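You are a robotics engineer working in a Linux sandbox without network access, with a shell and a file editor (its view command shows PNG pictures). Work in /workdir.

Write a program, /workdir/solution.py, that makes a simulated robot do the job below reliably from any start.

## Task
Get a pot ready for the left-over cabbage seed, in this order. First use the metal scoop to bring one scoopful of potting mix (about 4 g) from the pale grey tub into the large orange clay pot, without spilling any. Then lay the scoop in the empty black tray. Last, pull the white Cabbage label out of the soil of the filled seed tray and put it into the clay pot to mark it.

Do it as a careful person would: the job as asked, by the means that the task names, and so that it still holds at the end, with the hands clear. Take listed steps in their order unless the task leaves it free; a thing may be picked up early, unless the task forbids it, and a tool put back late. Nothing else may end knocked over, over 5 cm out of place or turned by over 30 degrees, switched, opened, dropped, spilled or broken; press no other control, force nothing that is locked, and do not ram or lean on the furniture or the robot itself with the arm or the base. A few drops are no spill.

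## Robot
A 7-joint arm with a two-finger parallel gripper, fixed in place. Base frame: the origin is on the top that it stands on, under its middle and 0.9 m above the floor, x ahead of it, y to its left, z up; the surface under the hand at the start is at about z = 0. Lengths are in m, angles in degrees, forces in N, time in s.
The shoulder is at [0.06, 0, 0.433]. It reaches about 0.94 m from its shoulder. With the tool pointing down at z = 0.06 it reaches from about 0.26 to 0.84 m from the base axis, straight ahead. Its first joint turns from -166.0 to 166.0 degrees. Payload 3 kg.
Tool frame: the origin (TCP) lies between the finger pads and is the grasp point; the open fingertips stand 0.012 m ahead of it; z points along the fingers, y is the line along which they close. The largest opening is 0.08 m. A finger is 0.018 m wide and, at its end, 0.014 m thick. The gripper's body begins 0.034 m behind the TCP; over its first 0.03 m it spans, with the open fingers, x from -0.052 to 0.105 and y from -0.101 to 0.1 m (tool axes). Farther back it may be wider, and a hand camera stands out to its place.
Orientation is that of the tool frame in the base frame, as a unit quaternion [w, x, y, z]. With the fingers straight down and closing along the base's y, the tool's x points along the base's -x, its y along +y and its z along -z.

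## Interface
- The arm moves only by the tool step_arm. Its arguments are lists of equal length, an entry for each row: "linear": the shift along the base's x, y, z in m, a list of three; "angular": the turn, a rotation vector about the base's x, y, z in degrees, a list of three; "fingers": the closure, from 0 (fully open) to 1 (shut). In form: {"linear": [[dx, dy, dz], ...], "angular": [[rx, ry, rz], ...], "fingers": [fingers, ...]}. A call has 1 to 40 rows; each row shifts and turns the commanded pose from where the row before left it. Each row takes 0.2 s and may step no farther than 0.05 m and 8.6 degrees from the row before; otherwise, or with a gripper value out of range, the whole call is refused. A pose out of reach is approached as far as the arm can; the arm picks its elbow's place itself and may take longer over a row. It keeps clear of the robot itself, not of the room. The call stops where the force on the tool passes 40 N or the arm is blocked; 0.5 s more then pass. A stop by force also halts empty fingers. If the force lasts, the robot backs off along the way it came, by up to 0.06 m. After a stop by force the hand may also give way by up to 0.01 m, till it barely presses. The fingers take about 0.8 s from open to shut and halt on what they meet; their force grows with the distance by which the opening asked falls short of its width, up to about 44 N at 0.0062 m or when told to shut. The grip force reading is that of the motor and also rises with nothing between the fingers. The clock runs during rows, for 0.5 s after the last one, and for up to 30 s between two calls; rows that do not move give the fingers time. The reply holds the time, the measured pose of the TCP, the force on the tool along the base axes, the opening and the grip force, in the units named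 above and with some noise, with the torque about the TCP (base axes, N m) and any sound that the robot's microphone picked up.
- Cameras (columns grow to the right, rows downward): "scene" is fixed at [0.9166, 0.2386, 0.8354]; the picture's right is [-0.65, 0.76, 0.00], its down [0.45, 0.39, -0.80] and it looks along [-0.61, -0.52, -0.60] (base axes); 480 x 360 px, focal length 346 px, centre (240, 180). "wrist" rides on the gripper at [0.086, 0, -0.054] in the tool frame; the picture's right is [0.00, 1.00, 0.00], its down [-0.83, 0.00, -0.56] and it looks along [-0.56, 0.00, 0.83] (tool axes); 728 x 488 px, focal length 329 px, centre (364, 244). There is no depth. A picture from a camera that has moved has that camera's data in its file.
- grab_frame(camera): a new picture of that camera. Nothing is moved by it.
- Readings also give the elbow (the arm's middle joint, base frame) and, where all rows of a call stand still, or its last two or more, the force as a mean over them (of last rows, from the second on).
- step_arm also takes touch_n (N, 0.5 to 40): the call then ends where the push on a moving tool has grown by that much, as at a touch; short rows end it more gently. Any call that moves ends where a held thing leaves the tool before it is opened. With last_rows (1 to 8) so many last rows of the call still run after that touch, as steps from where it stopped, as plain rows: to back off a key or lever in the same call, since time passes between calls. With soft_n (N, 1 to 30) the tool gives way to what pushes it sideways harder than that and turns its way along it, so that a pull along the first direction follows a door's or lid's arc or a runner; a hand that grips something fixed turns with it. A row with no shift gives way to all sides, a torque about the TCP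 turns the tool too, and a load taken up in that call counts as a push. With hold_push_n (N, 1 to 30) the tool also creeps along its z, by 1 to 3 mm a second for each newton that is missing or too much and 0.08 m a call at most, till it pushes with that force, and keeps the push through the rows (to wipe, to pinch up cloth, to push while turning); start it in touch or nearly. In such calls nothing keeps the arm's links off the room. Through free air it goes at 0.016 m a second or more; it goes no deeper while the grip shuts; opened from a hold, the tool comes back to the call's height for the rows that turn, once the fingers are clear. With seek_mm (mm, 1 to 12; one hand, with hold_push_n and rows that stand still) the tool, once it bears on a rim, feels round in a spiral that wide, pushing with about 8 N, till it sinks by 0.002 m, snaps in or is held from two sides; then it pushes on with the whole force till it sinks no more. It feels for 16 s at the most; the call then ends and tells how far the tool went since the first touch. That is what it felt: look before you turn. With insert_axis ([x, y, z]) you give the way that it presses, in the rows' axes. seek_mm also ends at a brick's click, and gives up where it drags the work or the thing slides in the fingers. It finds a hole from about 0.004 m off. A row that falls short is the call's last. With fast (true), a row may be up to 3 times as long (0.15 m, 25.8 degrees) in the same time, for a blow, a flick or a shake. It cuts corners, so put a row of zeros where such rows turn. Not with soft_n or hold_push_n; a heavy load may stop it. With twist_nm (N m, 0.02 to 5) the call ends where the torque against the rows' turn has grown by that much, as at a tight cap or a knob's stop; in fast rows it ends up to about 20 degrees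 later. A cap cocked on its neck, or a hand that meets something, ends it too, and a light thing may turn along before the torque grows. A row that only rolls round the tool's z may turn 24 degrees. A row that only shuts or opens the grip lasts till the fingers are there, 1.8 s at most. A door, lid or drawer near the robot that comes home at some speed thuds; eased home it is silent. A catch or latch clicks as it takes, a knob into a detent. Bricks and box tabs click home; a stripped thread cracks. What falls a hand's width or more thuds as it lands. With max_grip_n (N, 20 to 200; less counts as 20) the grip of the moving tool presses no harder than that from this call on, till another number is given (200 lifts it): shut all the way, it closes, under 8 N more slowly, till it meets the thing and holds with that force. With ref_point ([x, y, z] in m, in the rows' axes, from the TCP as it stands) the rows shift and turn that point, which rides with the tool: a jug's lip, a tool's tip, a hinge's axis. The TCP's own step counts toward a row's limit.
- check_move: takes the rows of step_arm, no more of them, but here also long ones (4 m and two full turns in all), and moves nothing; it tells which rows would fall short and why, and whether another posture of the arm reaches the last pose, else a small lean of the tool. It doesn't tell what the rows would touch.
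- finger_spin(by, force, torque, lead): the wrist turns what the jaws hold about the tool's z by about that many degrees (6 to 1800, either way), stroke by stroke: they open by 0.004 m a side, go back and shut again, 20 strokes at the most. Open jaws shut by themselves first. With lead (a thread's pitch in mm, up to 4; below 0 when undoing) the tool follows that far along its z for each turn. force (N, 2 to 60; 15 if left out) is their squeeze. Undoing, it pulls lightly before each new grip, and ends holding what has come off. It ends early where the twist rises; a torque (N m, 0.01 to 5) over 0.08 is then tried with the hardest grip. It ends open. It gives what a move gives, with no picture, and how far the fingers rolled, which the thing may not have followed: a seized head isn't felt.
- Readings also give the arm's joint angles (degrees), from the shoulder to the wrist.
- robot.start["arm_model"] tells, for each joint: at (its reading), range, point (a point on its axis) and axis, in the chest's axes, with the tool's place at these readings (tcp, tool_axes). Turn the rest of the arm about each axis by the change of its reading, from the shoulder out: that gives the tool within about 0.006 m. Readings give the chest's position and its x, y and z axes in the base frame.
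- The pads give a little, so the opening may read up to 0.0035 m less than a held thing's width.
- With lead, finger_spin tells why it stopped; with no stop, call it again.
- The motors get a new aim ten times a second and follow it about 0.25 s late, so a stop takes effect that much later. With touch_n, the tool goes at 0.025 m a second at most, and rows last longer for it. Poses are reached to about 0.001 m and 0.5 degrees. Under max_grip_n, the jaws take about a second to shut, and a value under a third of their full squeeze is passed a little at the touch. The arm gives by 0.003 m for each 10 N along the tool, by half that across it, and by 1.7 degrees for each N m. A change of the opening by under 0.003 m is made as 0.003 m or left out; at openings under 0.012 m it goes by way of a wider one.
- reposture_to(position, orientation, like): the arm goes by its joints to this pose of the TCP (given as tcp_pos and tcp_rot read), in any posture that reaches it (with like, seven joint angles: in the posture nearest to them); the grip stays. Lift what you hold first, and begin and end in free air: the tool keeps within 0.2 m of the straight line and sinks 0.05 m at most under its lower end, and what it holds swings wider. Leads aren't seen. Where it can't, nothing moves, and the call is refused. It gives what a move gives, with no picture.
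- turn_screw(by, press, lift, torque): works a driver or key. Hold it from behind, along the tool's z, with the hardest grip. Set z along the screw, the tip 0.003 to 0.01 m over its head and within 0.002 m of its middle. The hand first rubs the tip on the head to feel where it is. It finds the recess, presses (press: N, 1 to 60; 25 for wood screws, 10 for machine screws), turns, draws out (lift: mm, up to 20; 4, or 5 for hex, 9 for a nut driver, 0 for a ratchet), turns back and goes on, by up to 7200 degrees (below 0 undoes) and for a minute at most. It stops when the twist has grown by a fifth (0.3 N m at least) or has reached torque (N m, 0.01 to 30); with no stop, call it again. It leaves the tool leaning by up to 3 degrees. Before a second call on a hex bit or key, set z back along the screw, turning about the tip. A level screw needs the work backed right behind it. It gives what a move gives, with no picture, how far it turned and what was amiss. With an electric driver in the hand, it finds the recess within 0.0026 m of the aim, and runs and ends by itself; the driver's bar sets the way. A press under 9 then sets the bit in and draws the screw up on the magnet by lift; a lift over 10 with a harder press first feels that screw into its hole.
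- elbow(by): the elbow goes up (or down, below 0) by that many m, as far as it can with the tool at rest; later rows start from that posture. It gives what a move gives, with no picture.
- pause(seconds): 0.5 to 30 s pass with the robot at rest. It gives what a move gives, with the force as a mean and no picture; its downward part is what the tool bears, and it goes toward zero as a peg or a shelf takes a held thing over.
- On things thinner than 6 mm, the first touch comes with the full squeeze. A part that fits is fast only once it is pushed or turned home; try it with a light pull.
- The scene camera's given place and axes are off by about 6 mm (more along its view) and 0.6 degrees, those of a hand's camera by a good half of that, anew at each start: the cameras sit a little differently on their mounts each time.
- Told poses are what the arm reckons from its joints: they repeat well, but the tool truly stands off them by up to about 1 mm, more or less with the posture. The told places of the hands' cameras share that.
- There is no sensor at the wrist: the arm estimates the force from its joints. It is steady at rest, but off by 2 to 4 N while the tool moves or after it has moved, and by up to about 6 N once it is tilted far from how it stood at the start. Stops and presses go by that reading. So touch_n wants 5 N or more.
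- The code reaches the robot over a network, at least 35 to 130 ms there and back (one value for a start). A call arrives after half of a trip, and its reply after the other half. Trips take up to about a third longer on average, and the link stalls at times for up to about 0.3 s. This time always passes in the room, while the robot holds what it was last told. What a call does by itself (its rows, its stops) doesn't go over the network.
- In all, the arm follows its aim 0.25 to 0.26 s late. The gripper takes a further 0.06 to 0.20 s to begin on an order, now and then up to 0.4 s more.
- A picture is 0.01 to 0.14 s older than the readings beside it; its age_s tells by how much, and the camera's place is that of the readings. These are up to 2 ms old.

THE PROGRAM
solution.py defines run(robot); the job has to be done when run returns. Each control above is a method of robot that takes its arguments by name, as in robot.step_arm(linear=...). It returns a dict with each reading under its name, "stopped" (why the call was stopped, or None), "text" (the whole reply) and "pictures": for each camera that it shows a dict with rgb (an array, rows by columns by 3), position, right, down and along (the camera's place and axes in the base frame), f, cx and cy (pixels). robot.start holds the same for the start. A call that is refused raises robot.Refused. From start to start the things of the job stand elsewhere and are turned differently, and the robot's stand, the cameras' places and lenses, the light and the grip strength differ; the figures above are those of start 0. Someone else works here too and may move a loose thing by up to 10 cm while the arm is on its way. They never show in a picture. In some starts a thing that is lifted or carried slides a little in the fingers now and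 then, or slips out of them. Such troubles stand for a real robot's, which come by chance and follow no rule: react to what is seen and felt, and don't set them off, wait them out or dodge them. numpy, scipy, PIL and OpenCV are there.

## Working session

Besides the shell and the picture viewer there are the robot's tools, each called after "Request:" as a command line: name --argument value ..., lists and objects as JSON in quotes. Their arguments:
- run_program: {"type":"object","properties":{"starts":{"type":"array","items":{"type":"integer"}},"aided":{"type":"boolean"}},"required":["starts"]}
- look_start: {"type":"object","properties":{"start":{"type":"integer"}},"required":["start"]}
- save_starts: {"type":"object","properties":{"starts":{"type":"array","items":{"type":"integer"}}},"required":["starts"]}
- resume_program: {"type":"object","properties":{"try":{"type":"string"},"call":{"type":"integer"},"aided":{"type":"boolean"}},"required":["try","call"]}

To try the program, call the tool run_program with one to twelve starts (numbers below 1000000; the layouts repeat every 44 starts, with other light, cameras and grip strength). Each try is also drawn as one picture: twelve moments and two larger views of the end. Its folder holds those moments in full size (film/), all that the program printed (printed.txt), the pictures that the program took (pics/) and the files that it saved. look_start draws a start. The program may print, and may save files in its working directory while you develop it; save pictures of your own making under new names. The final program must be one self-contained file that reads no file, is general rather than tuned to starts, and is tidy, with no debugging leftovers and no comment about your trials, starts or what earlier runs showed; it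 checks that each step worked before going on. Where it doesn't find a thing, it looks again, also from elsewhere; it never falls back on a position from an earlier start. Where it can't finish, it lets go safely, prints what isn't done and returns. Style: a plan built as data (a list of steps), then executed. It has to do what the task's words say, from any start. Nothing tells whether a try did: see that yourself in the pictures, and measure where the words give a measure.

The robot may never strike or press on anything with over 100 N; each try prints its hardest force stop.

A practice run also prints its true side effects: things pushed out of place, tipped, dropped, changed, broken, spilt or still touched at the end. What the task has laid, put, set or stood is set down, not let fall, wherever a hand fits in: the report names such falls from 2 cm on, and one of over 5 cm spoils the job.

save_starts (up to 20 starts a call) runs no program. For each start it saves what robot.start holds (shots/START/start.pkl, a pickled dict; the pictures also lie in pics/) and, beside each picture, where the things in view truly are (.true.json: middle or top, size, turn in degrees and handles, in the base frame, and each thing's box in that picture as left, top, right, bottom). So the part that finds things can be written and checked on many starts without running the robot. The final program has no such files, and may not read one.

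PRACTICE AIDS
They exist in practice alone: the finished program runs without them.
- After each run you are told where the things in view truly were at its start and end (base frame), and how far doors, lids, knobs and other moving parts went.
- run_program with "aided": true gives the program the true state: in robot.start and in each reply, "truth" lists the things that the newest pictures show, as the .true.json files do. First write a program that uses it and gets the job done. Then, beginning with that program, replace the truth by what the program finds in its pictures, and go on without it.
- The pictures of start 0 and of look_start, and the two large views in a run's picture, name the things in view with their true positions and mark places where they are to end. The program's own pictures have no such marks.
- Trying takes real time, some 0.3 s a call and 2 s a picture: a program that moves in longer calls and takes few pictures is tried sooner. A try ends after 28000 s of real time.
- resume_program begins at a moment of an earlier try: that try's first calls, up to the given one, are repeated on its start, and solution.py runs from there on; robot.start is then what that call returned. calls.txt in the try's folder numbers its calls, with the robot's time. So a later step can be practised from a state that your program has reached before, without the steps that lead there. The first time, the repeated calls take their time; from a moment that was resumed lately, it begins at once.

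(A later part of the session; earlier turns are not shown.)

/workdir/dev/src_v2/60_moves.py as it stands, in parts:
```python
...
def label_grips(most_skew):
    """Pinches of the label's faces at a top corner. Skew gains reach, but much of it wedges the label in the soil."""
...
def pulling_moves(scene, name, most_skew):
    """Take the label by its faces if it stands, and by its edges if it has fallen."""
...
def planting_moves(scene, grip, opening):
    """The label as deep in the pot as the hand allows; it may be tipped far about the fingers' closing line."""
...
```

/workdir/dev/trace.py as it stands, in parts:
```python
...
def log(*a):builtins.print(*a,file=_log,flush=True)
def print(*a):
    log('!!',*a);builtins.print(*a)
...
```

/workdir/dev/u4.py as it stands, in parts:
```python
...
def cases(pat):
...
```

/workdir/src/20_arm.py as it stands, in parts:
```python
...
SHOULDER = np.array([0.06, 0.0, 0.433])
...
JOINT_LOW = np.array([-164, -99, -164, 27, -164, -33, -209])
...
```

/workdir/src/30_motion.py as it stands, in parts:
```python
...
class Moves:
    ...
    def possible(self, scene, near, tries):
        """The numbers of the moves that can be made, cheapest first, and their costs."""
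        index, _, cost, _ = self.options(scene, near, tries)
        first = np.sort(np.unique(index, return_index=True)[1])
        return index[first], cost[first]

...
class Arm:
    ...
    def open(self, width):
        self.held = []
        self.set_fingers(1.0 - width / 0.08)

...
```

View /tmp/m.png

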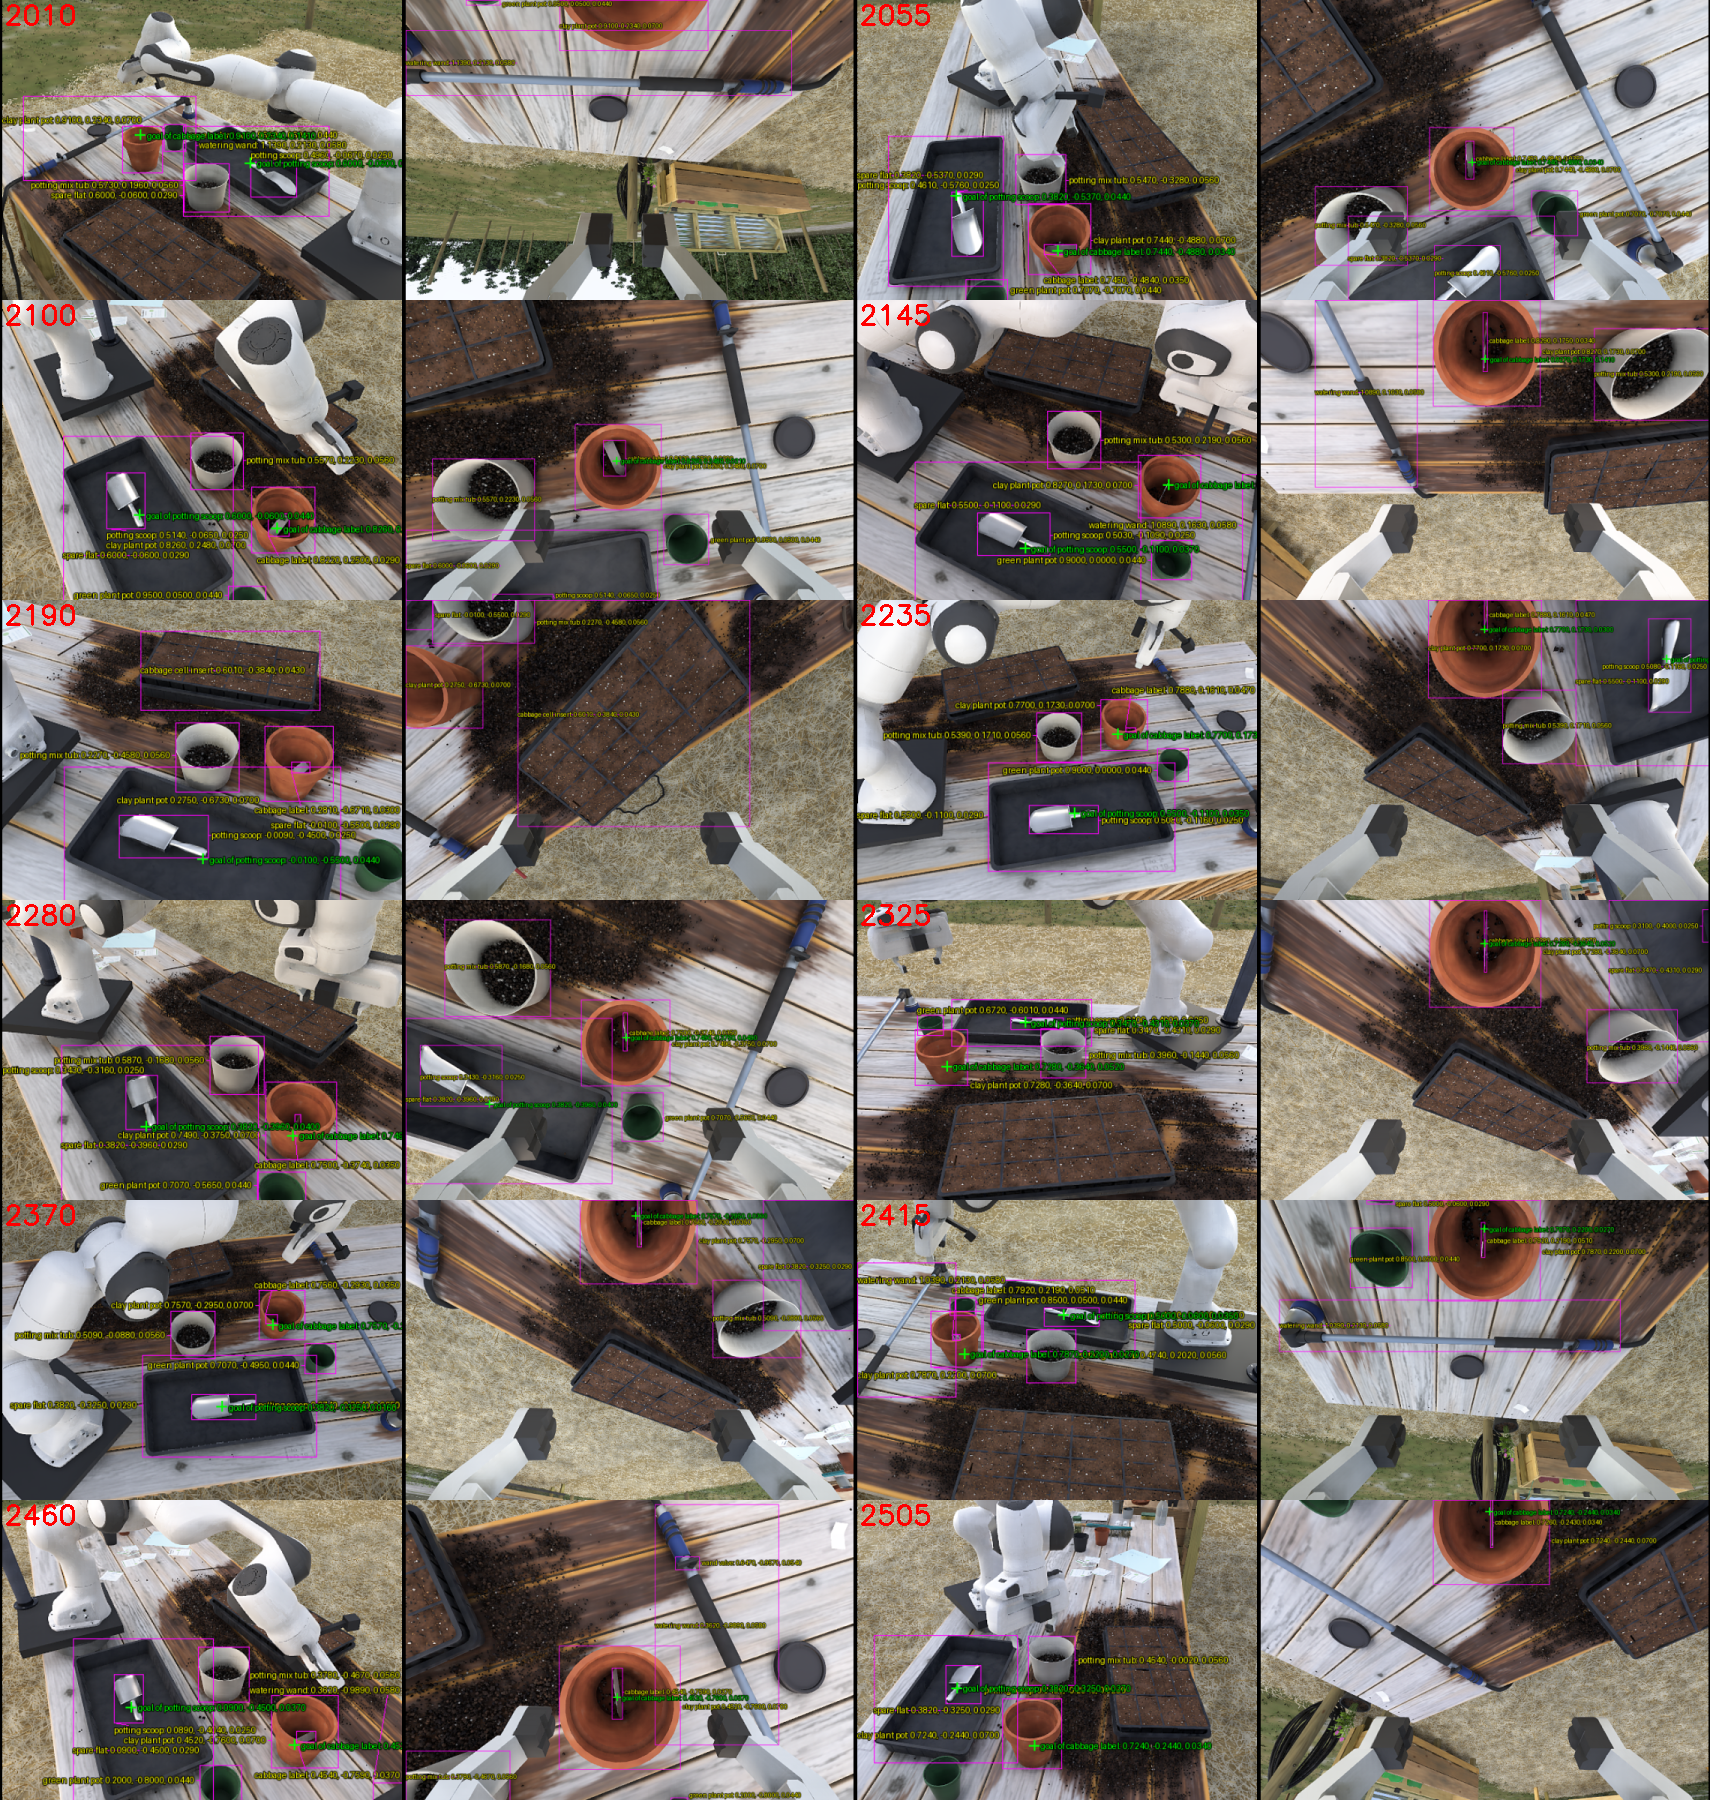

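```bash
cd /workdir && cat dev/u4.py; cat dev/trace.py | head -70; nproc; python3 - <<'E'
import glob,re
rows=[]
for f in sorted(glob.glob('/workdir/runs/03[6-9]*/log.txt')+glob.glob('/workdir/runs/040*/log.txt')):
    step=None;m={}
    for l in open(f):
        if l.startswith('## '):step=l.split()[1]
        g=re.match(r'\s+t ([\d.]+) \[(.*?)\] \[(.*?)\]',l)
        if g:
            j=[float(x) for x in g.group(3).split(',')]
            m[step]=min(m.get(step,999),j[3])
    low={k:v for k,v in m.items() if v<42}
    if low:print(f.split('/')[-2],low)
E
```

```text
"""offline: carry moves from logged postures"""
import sys;sys.path.insert(0,'/workdir/dev')
import os,re,time,glob,numpy as np
from multiprocessing import Pool
t=open('/workdir/dev/u3.py').read().split("if __name__")[0].replace('/workdir/src/',os.environ.get('SRC','/workdir/src')+'/');exec(t)
def cases(pat):
  for f in sorted(glob.glob(pat)):
    scene={};J=None;hand=None;w=0;last=''
    for l in open(f):
        m=re.match(r'\s+t ([\d.]+) \[([^]]*)\] \[([^]]*)\] F \[([^]]*)\] w ([\d.]+)',l)
        if m:J=eval(m[3]);w=float(m[5]);tt=m[1]
        m=re.match(r' (found|fitted|hand) ?([a-z ]*) \[(\S+) (\S+) (\S+) y(\S+) p(\S+) r(\S+)\] e(\S+) t(\S+) s(\S+)',l)
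        if m:
            v=list(map(float,m.groups()[2:]));P=placed(v[:3],*v[3:6])
            if m[1]=='hand':hand=inverse(P)@frames(np.array([J]))[0,7]
            elif v[6]>.42 and v[6]+v[7]>1.15 and v[8]>.5:scene[m[2]]=P
        if l.startswith('##') and J:
            n=l.split()[1]
            yield f[5:-8],n,last,tt,J,w,hand,dict(scene)
            last=n
def work(c):
    run,n,last,tt,J,w,grip,scene=c
    r=R(J,w);a=Arm(r);t=time.time()
    try:
        if n=='dig':
            a.held=riding(SCOOP_BALLS,grip)
            a.approach(scoop_moves([digging_path(.027,top) for top in (0.28,0.34)],scene['tub'],grip),scene,pouring_moves(scene,'pot',grip))
        elif n=='lay_scoop':
            a.held=riding(SCOOP_BALLS,grip);a.approach(laying_moves(scene,grip),scene)
        elif n=='put_label_in_pot':
            grip=inverse(scene['label'])@shift(z=-.08)@a.pose
            a.held=riding(LABEL_BALLS,grip);a.approach(planting_moves(scene,grip,.014),scene)
    except Unreachable as e:return run,n,tt,str(e)
    P=np.array(r.trace)[:,:3,3]
    return run,n,tt,len(P),rod_gap(P,P[0],P[-1]+1e-6,0).max(),P[:,2].max(),time.time()-t
if __name__=='__main__':
    C=[c for p in('runs/02[34]*/log.txt','runs/03[256]*/log.txt') for c in cases(p) if (c[1] in('lay_scoop','put_label_in_pot') or c[1]=='dig' and c[2]=='fill_scoop')]
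    C=[c for c in C if 'label' in c[7] or c[1]!='put_label_in_pot']
    res=Pool(os.cpu_count()).map(work,C,1)
    for n in('dig','lay_scoop','put_label_in_pot'):
        ok=np.array([r[3:] for r in res if r[1]==n and len(r)>4])
        print(n,len(ok),'rows,stray,top,cpu: median',np.median(ok,0).round(2),'p90',np.percentile(ok,90,0).round(2),'max',ok.max(0).round(2))
    print([r for r in res if len(r)==4])


# ---- dev tracing
import builtins,time,os,pickle
_log=open('log.txt','w')
def log(*a):builtins.print(*a,file=_log,flush=True)
def print(*a):
    log('!!',*a);builtins.print(*a)
def _p(P):return '[%.4f %.4f %.4f y%.1f p%.1f r%.1f]'%(*P[:3,3],heading(P[:3,0]),np.degrees(np.arcsin(-np.clip(P[2,0],-1,1))),np.degrees(np.arctan2(P[2,1],P[2,2])))
_note=Arm.note
def note(s,l):
    log('   t',l['time_s'],l['tcp_pos'],l['joint angles'],'F',l['ft_force'],'w',l['gripper_width'],l['stopped'] or '',l.get('sound',''));return _note(s,l)
Arm.note=note
_N=[0]
_pic=Job.picture
def picture(s):
    _N[0]+=1;log('PIC',_N[0]);return _pic(s)
Job.picture=picture
def _name(l):return next((k for k,v in LOOKS.items() if v is l),'?')
def _fit(f):return '%s e%.2f t%.2f s%.2f'%(_p(f.pose),f.edge,f.tint,f.seen)
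_found,_fitted,_depth=found,fitted,[0]
def found(l,*a):
    _depth[0]+=1;f=_found(l,*a);_depth[0]-=1;log(' found',_name(l),_fit(f));return f
def fitted(l,p,*a,**k):
    f=_fitted(l,p,*a,**k)
    if not _depth[0] and _name(l)!='?':log(' fitted',_name(l),_fit(f),'moved %.1f'%(1e3*np.linalg.norm((f.pose-p)[:3,3])))
    return f
_hand=scoop_in_hand
def scoop_in_hand(v,g):
    f=_hand(v,g);D=inverse(handle_grip(.05,57,0,180)@inverse(v.tool)@f.pose)
    log(' hand',_fit(f),'grip',(inverse(f.pose)@v.tool)[:3,3].round(4),'dip %.1f'%np.degrees(np.arcsin(-(inverse(f.pose)@v.tool)[2,2])));return f
_load=load_of
def load_of(v,s):
    r=_load(v,s);log(' load %.2f g lip %.2f pitch %.1f'%(*r[:2],np.degrees(np.arcsin(-s[2,0]))));return r
_shows=label_shows_in
def label_shows_in(*a):
    r=_shows(*a);log(' label shows',r);return r
def _traced(f):
    def w(job,*a):
        log('##',f.__name__,a[0] if a and isinstance(a[0],str) else '','t',job.arm.reading['time_s'],'lip %.4f'%job.lip_height);return f(job,*a)
    w.__name__=f.__name__;return w
fetch_scoop,tip_out,dig,put_back=map(_traced,(fetch_scoop,tip_out,dig,put_back))
Job.slide=_traced(Job.slide)
_weigh=weigh
def weigh(job,k):
    r=_weigh(job,k);log(' WEIGHT %.2f'%r,'lip %.4f'%job.lip_height,'pic',_N[0]);builtins.print('(w %.1f h %.0f)'%(r,job.lip_height*1e3),end=' ');return r
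PLAN=[replace(s,action=_traced(s.action)) for s in PLAN]
2
036_start101 {'pull_label': 34.4}
036_start191 {'pull_label': 32.8}
036_start281 {'pull_label': 37.6}
036_start326 {'pull_label': 41.1}
036_start371 {'pull_label': 33.9}
036_start416 {'pull_label': 36.5}
036_start461 {'pull_label': 33.2}
036_start506 {'pull_label': 36.4}
036_start551 {'pull_label': 29.8}
036_start596 {'pull_label': 23.8}
037_start1015 {'pull_label': 21.0}
037_start1060 {'pull_label': 35.5, 'put_label_in_pot': 38.1}
037_start1105 {'tip_out': 41.7, 'pull_label': 25.8}
037_start1150 {'pull_label': 40.3}
037_start1195 {'lay_scoop': 41.7, 'pull_label': 32.9}
037_start146 {'lay_scoop': 40.9}
037_start236 {'pull_label': 33.1}
037_start371 {'pull_label': 34.0, 'put_label_in_pot': 27.9}
037_start880 {'pull_label': 36.1}
037_start970 {'pull_label': 28.5}
039_start1240 {'pull_label': 34.0}
039_start1329 {'pull_label': 39.4}
039_start1374 {'move_clear': 37.9}
039_start1419 {'pull_label': 30.2}
039_start1464 {'pull_label': 37.3, 'put_label_in_pot': 40.9}
039_start1521 {'pull_label': 31.7}
039_start1566 {'pull_label': 34.0}
039_start1611 {'pull_label': 32.4}
039_start1701 {'pull_label': 31.7}
039_start371 {'pull_label': 37.5, 'put_label_in_pot': 30.2}
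039_start925 {'pull_label': 31.7}
040_start2010 {'survey': 7.3, 'bring_label_into_reach': 7.4, 'pull_label': 33.2, 'put_label_in_pot': 6.2}
040_start2055 {'pull_label': 32.0}
040_start2100 {'pull_label': 32.9}
040_start2145 {'move_clear': 35.3}
040_start2190 {'pull_label': 36.1}
040_start2280 {'pull_label': 39.3, 'move_clear': 31.1}
040_start2370 {'pull_label': 31.3}
040_start2460 {'pull_label': 30.6}
040_start2505 {'pull_label': 34.8}
```

```bash
cd /workdir && for r in 036_start596 037_start1015 037_start1105; do echo == $r; awk '/^## pull_label/{p=1} /^## put_label/{if(p){getline;print;p=0}} p' runs/$r/log.txt | grep -v PIC | cut -c1-150 | head -24; done; grep -n "" runs/040_start2010/calls.txt | tail -16 | cut -c1-150
```

```text
== 036_start596
## pull_label  t 243.5 lip 0.0260
   t 251.3 [0.9146, -0.0962, 0.1929] [-27.5, 77.8, 31.8, 47.5, 39.3, 43.4, 81.7] F [0.4, -0.7, 0.8] w 0.0403  
   t 252.5 [0.9146, -0.096, 0.1928] [-27.5, 77.8, 31.8, 47.5, 39.3, 43.4, 81.7] F [0.2, -0.6, 0.9] w 0.0403  
 fitted label [0.9172 -0.0917 0.1419 y148.2 p-1.6 r-5.7] e0.91 t0.98 s1.00 moved 1.5
   t 253.5 [0.9146, -0.096, 0.1928] [-27.5, 77.8, 31.8, 47.5, 39.3, 43.4, 81.7] F [0.3, -0.6, 0.8] w 0.0263  
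   t 256.4 [0.9141, -0.096, 0.1327] [-21.0, 94.0, 31.2, 23.8, 35.7, 49.9, 84.7] F [0.6, -1.3, 0.9] w 0.0263  
   t 257.4 [0.9131, -0.0946, 0.1321] [-21.7, 93.0, 31.6, 25.9, 35.6, 49.6, 83.5] F [-1.2, -0.3, 0.6] w 0.0014  
   t 258.6 [0.9141, -0.0948, 0.1418] [-24.1, 89.3, 33.5, 32.8, 35.1, 47.2, 82.2] F [-3.5, 0.9, 4.8] w 0.0011 stopped in row 2: the force on the tool c
   t 259.4 [0.9146, -0.0952, 0.1414] [-23.4, 90.7, 33.5, 30.0, 34.5, 48.4, 83.2] F [-4.6, 2.1, 4.9] w 0.0011  
   t 260.5 [0.9145, -0.0948, 0.1411] [-22.8, 90.0, 31.0, 30.5, 37.4, 48.5, 82.4] F [-3.8, -0.4, -5.9] w 0.0011 stopped in row 3: the force on the tool
   t 262.5 [0.9137, -0.0942, 0.1414] [-23.5, 88.5, 30.9, 33.4, 38.3, 47.4, 81.0] F [-0.4, -1.6, 1.0] w 0.023  
!! pull_label: the label is wedged in the soil
   t 264.4 [0.9153, -0.0946, 0.2596] [-28.6, 68.6, 30.5, 54.9, 41.4, 43.4, 84.6] F [-0.8, -0.5, 0.1] w 0.023  
## bring_label_into_reach  t 264.4 lip 0.0260
   t 269.7 [0.6527, -0.026, 0.4705] [-26.0, 13.5, 20.0, 95.4, 13.0, 82.1, 33.9] F [0.1, 0.1, -1.2] w 0.023  
   t 270.8 [0.653, -0.0261, 0.4709] [-25.9, 13.5, 20.0, 95.3, 13.0, 82.1, 34.0] F [0.3, -0.3, 0.1] w 0.023  
 found seed tray [0.7000 0.0103 0.0000 y144.1 p-0.0 r0.0] e0.90 t0.98 s0.67
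   t 272.9 [0.7466, -0.0325, 0.3391] [-17.9, 26.8, 18.0, 98.5, -14.4, 49.6, 38.6] F [-0.6, -0.7, -0.5] w 0.023  
   t 274.0 [0.7467, -0.0328, 0.3393] [-17.9, 26.7, 18.0, 98.5, -14.4, 49.5, 38.6] F [-0.7, -0.8, -0.5] w 0.023  
 found label [0.9195 -0.0888 0.1420 y149.8 p-0.0 r0.0] e1.07 t0.98 s1.00
 found fallen label [0.9840 -0.1114 0.0840 y160.7 p-90.0 r0.0] e0.52 t0.79 s1.18
   t 276.0 [0.7355, -0.163, 0.3296] [-41.1, 34.2, 27.5, 91.4, 10.6, 57.0, -2.0] F [0.4, 0.4, 0.9] w 0.023  
   t 277.1 [0.7356, -0.1632, 0.3298] [-41.0, 34.2, 27.4, 91.4, 10.5, 57.0, -1.8] F [0.2, 0.1, 0.7] w 0.023  
 found label [0.9199 -0.0889 0.1420 y150.3 p-0.0 r0.0] e1.06 t0.99 s2.00
== 037_start1015
## pull_label  t 453.7 lip 0.0257
   t 462.4 [0.6696, 0.6236, 0.1972] [40.2, 74.5, -0.9, 45.0, 74.5, 47.4, 79.9] F [0.5, 0.3, 0.4] w 0.0398  
   t 463.6 [0.6694, 0.6235, 0.1968] [40.2, 74.5, -0.9, 45.0, 74.5, 47.3, 79.7] F [0.4, 0.4, 0.4] w 0.0398  
 fitted label [0.6622 0.6349 0.1406 y13.4 p1.8 r6.2] e0.80 t0.95 s1.00 moved 0.8
   t 464.7 [0.6694, 0.6235, 0.1968] [40.2, 74.5, -0.9, 45.0, 74.5, 47.3, 79.7] F [0.4, 0.4, 0.4] w 0.026  
   t 467.7 [0.6687, 0.6227, 0.1378] [38.9, 93.1, 3.4, 21.0, 65.2, 48.4, 87.0] F [0.1, 1.6, -0.4] w 0.026  
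   t 468.9 [0.667, 0.6231, 0.1374] [38.9, 93.0, 3.5, 21.2, 65.3, 48.7, 86.2] F [-3.3, 2.4, 2.2] w 0.0009  
   t 470.1 [0.6677, 0.6236, 0.1408] [38.4, 89.8, 4.8, 26.3, 65.3, 47.9, 84.1] F [-3.8, 0.5, 4.4] w 0.0007 stopped in row 2: the force on the tool chan
   t 470.9 [0.6681, 0.624, 0.1406] [38.7, 91.4, 4.5, 23.5, 64.6, 48.1, 85.7] F [-5.3, -0.4, 2.9] w 0.0009  
   t 472.2 [0.6679, 0.624, 0.1398] [37.2, 88.8, 9.2, 28.4, 61.9, 46.1, 83.2] F [-4.3, 0.1, 0.9] w 0.0007 stopped in row 3: the force on the tool chang
   t 474.2 [0.6676, 0.624, 0.1403] [37.2, 88.5, 9.1, 28.9, 62.0, 46.1, 82.8] F [0.6, 0.5, 0.9] w 0.0227  
!! pull_label: the label is wedged in the soil
   t 476.2 [0.6699, 0.623, 0.2585] [34.9, 65.6, 10.1, 53.6, 64.0, 43.0, 82.5] F [-1.2, -0.6, 1.8] w 0.0227  
## bring_label_into_reach  t 476.2 lip 0.0257
   t 480.5 [0.441, 0.4906, 0.4702] [43.5, 19.0, 3.8, 86.6, 16.1, 86.2, 33.0] F [-0.9, 1.9, -0.5] w 0.0227  
   t 481.6 [0.4409, 0.4903, 0.4698] [43.5, 18.9, 3.8, 86.8, 16.2, 86.0, 33.0] F [-1.5, 2.2, -0.2] w 0.0227  
 found seed tray [0.4306 0.5510 0.0000 y8.9 p-0.0 r0.0] e0.90 t0.98 s0.65
   t 483.8 [0.5004, 0.5366, 0.3384] [50.3, 27.1, 1.0, 96.3, -4.4, 50.2, 32.9] F [-1.0, 1.0, 0.3] w 0.0227  
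   t 484.9 [0.5002, 0.5365, 0.3383] [50.4, 27.1, 1.0, 96.4, -4.4, 50.1, 33.0] F [-0.9, 0.6, 0.0] w 0.0227  
 found label [0.6611 0.6362 0.1420 y-167.4 p-0.0 r0.0] e1.07 t0.99 s1.44
   t 486.9 [0.6136, 0.584, 0.2624] [41.7, 49.0, 6.4, 75.5, -6.0, 37.3, 3.5] F [0.2, 0.5, 0.8] w 0.0227  
   t 488.1 [0.6135, 0.584, 0.2623] [41.7, 48.9, 6.4, 75.6, -6.0, 37.2, 3.6] F [0.1, 0.6, 0.8] w 0.0227  
   t 490.6 [0.5913, 0.634, 0.262] [58.1, 59.3, -10.2, 55.6, -6.7, 53.5, 56.5] F [-0.8, 0.1, 0.8] w 0.0227  
   t 491.7 [0.5916, 0.6337, 0.2624] [58.0, 59.2, -10.2, 55.7, -6.7, 53.5, 56.4] F [-1.2, 0.0, 0.0] w 0.0227  
== 037_start1105
## pull_label  t 650.6 lip 0.0230
   t 661.1 [0.6304, 0.644, 0.1812] [36.8, 75.6, 12.2, 45.4, 55.7, 46.5, 73.3] F [-1.3, -2.5, 0.7] w 0.04  
   t 662.4 [0.6712, 0.6216, 0.1968] [33.7, 76.0, 13.4, 44.0, 59.4, 44.6, 81.4] F [-1.3, -2.3, 1.7] w 0.04  
   t 663.6 [0.6711, 0.6219, 0.1973] [33.8, 75.9, 13.4, 44.0, 59.4, 44.6, 81.3] F [-1.2, -2.4, 1.7] w 0.04  
 fitted label [0.6620 0.6350 0.1420 y13.4 p2.0 r0.7] e0.99 t0.96 s1.00 moved 1.8
   t 665.0 [0.6711, 0.6219, 0.1972] [33.8, 75.9, 13.4, 44.0, 59.4, 44.6, 81.3] F [-1.3, -2.5, 1.8] w 0.0263  
   t 668.7 [0.6694, 0.6203, 0.1377] [29.2, 94.6, 41.8, 25.8, 23.1, 43.6, 89.7] F [-1.3, -2.9, 0.6] w 0.0263  
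   t 669.9 [0.6676, 0.6214, 0.1373] [29.2, 94.6, 41.9, 25.9, 23.1, 43.8, 89.3] F [-3.1, -2.3, 1.1] w 0.0007  
   t 671.3 [0.6676, 0.6226, 0.1435] [27.6, 92.4, 42.3, 30.1, 22.5, 42.5, 89.6] F [-1.1, -3.1, 2.0] w 0.0007 stopped in row 3: the force on the tool ch
   t 672.2 [0.6673, 0.6227, 0.1435] [27.4, 92.0, 42.2, 30.9, 22.6, 42.1, 89.4] F [-1.4, -2.5, 0.8] w 0.0007  
   t 673.7 [0.6669, 0.6227, 0.1418] [25.5, 90.2, 42.8, 36.5, 24.3, 38.2, 87.5] F [-2.0, -5.4, 2.3] w 0.0007 stopped in row 4: the force on the tool ch
   t 674.7 [0.6673, 0.6235, 0.1417] [26.1, 90.8, 42.7, 34.7, 24.0, 38.9, 87.9] F [-0.7, -3.1, 1.8] w 0.0226  
!! pull_label: the label is wedged in the soil
   t 676.9 [0.6672, 0.6234, 0.2616] [18.8, 72.0, 42.4, 56.6, 27.0, 34.5, 92.0] F [-0.9, -1.9, 0.9] w 0.0226  
## bring_label_into_reach  t 676.9 lip 0.0230
   t 683.5 [0.4368, 0.4931, 0.472] [14.5, 22.9, 40.3, 87.2, 3.3, 84.4, 40.5] F [1.1, -0.4, -0.3] w 0.0226  
   t 684.7 [0.4368, 0.4931, 0.4716] [14.6, 23.0, 40.2, 87.1, 3.3, 84.5, 40.6] F [1.0, -0.3, -0.3] w 0.0226  
 found seed tray [0.4306 0.5544 0.0000 y9.3 p-0.0 r0.0] e0.86 t0.98 s0.66
   t 687.0 [0.4988, 0.5423, 0.3397] [25.7, 31.6, 31.0, 94.2, -23.9, 54.0, 43.9] F [0.4, -0.4, 1.0] w 0.0226  
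   t 688.2 [0.4986, 0.5422, 0.3397] [25.7, 31.5, 31.0, 94.4, -23.9, 53.8, 44.0] F [0.3, -0.5, 0.6] w 0.0226  
 found label [0.6626 0.6406 0.1420 y-164.4 p-0.0 r0.0] e1.04 t0.98 s1.32
   t 690.4 [0.6341, 0.5557, 0.2526] [14.1, 55.1, 36.6, 81.6, -10.5, 29.0, 31.3] F [-0.7, -0.5, -0.2] w 0.0226  
   t 691.6 [0.634, 0.5554, 0.2522] [14.2, 55.0, 36.5, 81.7, -10.6, 28.8, 31.4] F [-0.9, -0.8, -0.6] w 0.0226  
   t 694.1 [0.5918, 0.6391, 0.2633] [47.9, 61.8, 9.9, 50.2, -27.1, 58.9, 62.5] F [0.7, -0.3, -0.2] w 0.0226  
277:277 359.8 s grab_frame
278:278 364.1 s step_arm
279:279 365.2 s pause
280:280 365.3 s grab_frame
281:281 368.4 s step_arm
282:282 371.2 s step_arm
283:283 372.4 s step_arm
284:284 374.0 s step_arm
285:285 375.1 s step_arm
286:286 381.0 s step_arm
287:287 382.1 s pause
288:288 382.3 s grab_frame
289:289 405.9 s pause
290:290 406.0 s grab_frame
291:291 429.8 s pause
292:292 429.9 s grab_frame
```

```bash
cd /workdir && cat > dev/u8.py <<'E'
exec(open('/workdir/dev/u4.py').read().split("def work(c)")[0])
C={}
for p in('runs/03[2-9]*/log.txt','runs/040*/log.txt'):
    seen=set()
    for c in cases(p):
        if c[1]=='pull_label' and c[0] not in seen and 'label' in c[7]:
            seen.add(c[0]);C.setdefault(int(c[0].split('start')[1])%44,c)
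def work(k):
    run,n,last,tt,J,w,grip,scene=C[k];out=[]
    for low in(27,32,35,38):
        JOINT_LOW[3]=low
        m=pulling_moves(scene,'label',9.5);ix,c=m.possible(scene,np.array(J),900)
        if not len(ix):out.append('   -   ');continue
        g=label_grips(9.5)[0][ix[0]]
        skew=np.degrees(np.arcsin(abs(g[2,1])))+np.degrees(np.arcsin(abs(g[1,1])))
        pm=planting_moves(scene,g,.014);jx,pc=pm.possible(scene,np.array(J),900)
        out.append('%4.1f/%s'%(skew,'%3.0f'%(pm.prices[jx[0]]/40*1e3) if len(jx) else ' --'))
    d=lambda n:np.hypot(*(scene[n][:2,3]-SHOULDER[:2]))
    return '%2d label %.3f pot %.3f  '%(k,d('label'),d('pot'))+'  '.join(out)
if __name__=='__main__':
    print('\n'.join(Pool(2).map(work,sorted(C),1)))
E
time python3 dev/u8.py
```

```text
 0 label 0.888 pot 0.838   9.5/ 80   9.5/ 87     -        -   
 1 label 0.877 pot 0.875   9.5/ 94   9.5/ 94     -        -   
 2 label 0.876 pot 0.820   9.5/ 80     -        -        -   
 3 label 0.876 pot 0.797   9.5/ 87   9.5/ 80     -        -   
 4 label 0.882 pot 0.890   9.5/101   9.5/101   9.5/101     -   
 5 label 0.876 pot 0.841   9.5/ 80     -        -        -   
 6 label 0.876 pot 0.876   9.5/101   9.5/ 94     -        -   
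 7 label 0.875 pot 0.837   9.5/ 87     -        -        -   
 8 label 0.888 pot 0.749   9.5/ 87     -        -        -   
 9 label 0.840 pot 0.850   3.2/ 80   3.2/ 87   3.2/ 87   3.2/ 87
10 label 0.788 pot 0.823   0.0/ 73   0.0/ 73   0.0/ 73   0.0/ 80
11 label 0.862 pot 0.805   9.5/ 87     -        -        -   
12 label 0.870 pot 0.877     -        -        -        -   
13 label 0.868 pot 0.782   3.2/ 80   3.2/ 80   3.2/ 80   3.2/ 80
14 label 0.858 pot 0.882   6.3/101   6.3/101   6.3/101   6.3/108
15 label 0.887 pot 0.824   6.3/ 80   6.3/ 80   6.3/ 80   9.5/ 80
16 label 0.880 pot 0.697   6.3/ 87   9.5/ 80   9.5/ 87     -   
17 label 0.840 pot 0.812   0.0/ 80   0.0/ 80   3.2/ 80   3.2/ 80
18 label 0.840 pot 0.880   0.0/ 87   0.0/ 87   3.2/ 87   3.2/ 87
19 label 0.877 pot 0.892     -        -        -        -   
20 label 0.876 pot 0.785   9.5/ 94   9.5/ 87   9.5/ 80     -   
21 label 0.880 pot 0.741   9.5/ 80   9.5/ 87     -        -   
22 label 0.843 pot 0.862   0.0/ 80   0.0/ 87   0.0/ 87   0.0/ 87
23 label 0.876 pot 0.885   9.5/101     -        -        -   
24 label 0.862 pot 0.821   9.5/ 87   9.5/ 80     -        -   
25 label 0.863 pot 0.883   9.5/101     -        -        -   
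26 label 0.858 pot 0.874   3.2/ 94   3.2/ 94   3.2/ 94   3.2/ 87
27 label 0.888 pot 0.679   6.3/ 80   9.5/ 80     -        -   
28 label 0.805 pot 0.842   0.0/ 80   0.0/ 80   0.0/ 80   0.0/ 80
29 label 0.877 pot 0.877   9.5/ 94     -        -        -   
30 label 0.876 pot 0.880   9.5/101   9.5/101     -        -   
31 label 0.863 pot 0.844   9.5/ 80     -        -        -   
32 label 0.875 pot 0.809   9.5/ 80   9.5/ 80     -        -   
33 label 0.807 pot 0.786   0.0/ 73   0.0/ 73   0.0/ 73   0.0/ 73
34 label 0.875 pot 0.706   9.5/ 80     -        -        -   
35 label 0.806 pot 0.733   0.0/ 73   0.0/ 73   0.0/ 73   0.0/ 73
36 label 0.860 pot 0.785   3.2/ 80   3.2/ 80   3.2/ 80   3.2/ 80
37 label 0.823 pot 0.758   0.0/ 73   0.0/ 80   0.0/ 80   0.0/ 80
38 label 0.868 pot 0.756   3.2/ 80   3.2/ 80   3.2/ 80   3.2/ 87
39 label 0.811 pot 0.759   0.0/ 73   0.0/ 73   0.0/ 73   0.0/ 73
40 label 0.890 pot 0.860   9.5/ 94     -        -        -   
41 label 0.867 pot 0.708   0.0/ 80   0.0/ 80   3.2/ 80   3.2/ 80
42 label 0.881 pot 0.762   9.5/ 80   9.5/ 87     -        -   
real	1m12.157s
user	2m19.981s
sys	0m1.126s
```

```bash
cd /workdir && for r in 040_start2235 039_start1329; do echo == $r; grep -E "tray \[|lay_scoop" runs/$r/log.txt | grep -v seed | cut -c1-130; done; python3 - <<'E'
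import glob,re,numpy as np
v=[]
for f in sorted(glob.glob('/workdir/runs/039*/log.txt')+glob.glob('/workdir/runs/040*/log.txt')):
    for l in open(f):
        m=re.match(r' fitted tray .* e(\S+) t(\S+) s(\S+) moved (\S+)',l)
        if m:v.append(tuple(map(float,m.groups())))
v=np.array(v);print(v[np.argsort(-v[:,3])][:24].tolist(),len(v))
E
```

```text
== 040_start2235
 found tray [0.5546 -0.1100 0.0000 y0.1 p-0.0 r0.0] e0.97 t0.96 s3.04
## lay_scoop  t 481.1 lip 0.0226
 fitted tray [0.5517 -0.1099 0.0000 y0.1 p-0.0 r0.0] e1.03 t0.90 s0.43 moved 2.9
 fitted tray [0.5302 -0.1103 0.0000 y0.1 p-0.0 r0.0] e0.84 t0.89 s0.35 moved 21.5
!! lay_scoop: the way to the tray has changed
## lay_scoop  t 495.3 lip 0.0226
 fitted tray [0.5524 -0.1101 0.0000 y0.2 p-0.0 r0.0] e1.03 t0.89 s0.46 moved 22.1
!! lay_scoop: the way to the tray has changed
## lay_scoop  t 499.8 lip 0.0226
 fitted tray [0.5530 -0.1102 0.0000 y0.1 p-0.0 r0.0] e1.07 t0.90 s0.50 moved 0.6
 fitted tray [0.5515 -0.1106 0.0000 y-0.0 p-0.0 r0.0] e0.81 t0.87 s0.35 moved 1.6
== 039_start1329
 found tray [0.6030 -0.1080 0.0000 y0.1 p-0.0 r0.0] e0.97 t0.96 s2.94
## lay_scoop  t 239.2 lip 0.0282
 fitted tray [0.6027 -0.1092 0.0000 y0.1 p-0.0 r0.0] e1.02 t0.90 s0.42 moved 1.3
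 fitted tray [0.5801 -0.1092 0.0000 y0.1 p-0.0 r0.0] e0.87 t0.85 s0.33 moved 22.6
!! lay_scoop: the way to the tray has changed
## lay_scoop  t 254.2 lip 0.0282
 fitted tray [0.5855 -0.1096 0.0000 y0.0 p-0.0 r0.0] e0.89 t0.91 s0.41 moved 5.4
 fitted tray [0.5919 -0.1097 0.0000 y0.1 p-0.0 r0.0] e0.88 t0.85 s0.32 moved 6.4
[[0.87, 0.85, 0.33, 22.6], [1.03, 0.89, 0.46, 22.1], [0.84, 0.89, 0.35, 21.5], [0.61, 0.85, 0.35, 19.3], [0.78, 0.82, 0.37, 15.9], [0.55, 0.86, 0.35, 10.0], [0.99, 0.83, 0.34, 9.4], [0.88, 0.85, 0.37, 6.8], [0.91, 0.84, 0.34, 6.6], [0.88, 0.85, 0.32, 6.4], [0.73, 0.83, 0.31, 6.0], [1.07, 0.9, 0.46, 5.6], [0.89, 0.91, 0.41, 5.4], [1.0, 0.92, 0.5, 4.9], [0.92, 0.88, 0.38, 4.8], [1.01, 0.89, 0.46, 4.7], [0.96, 0.9, 0.43, 4.3], [0.92, 0.9, 0.52, 4.1], [0.94, 0.9, 0.55, 4.1], [1.09, 0.92, 0.48, 4.0], [1.08, 0.86, 0.37, 3.9], [0.86, 0.88, 0.39, 3.7], [1.04, 0.85, 0.43, 3.7], [0.81, 0.85, 0.36, 3.3]] 53
```

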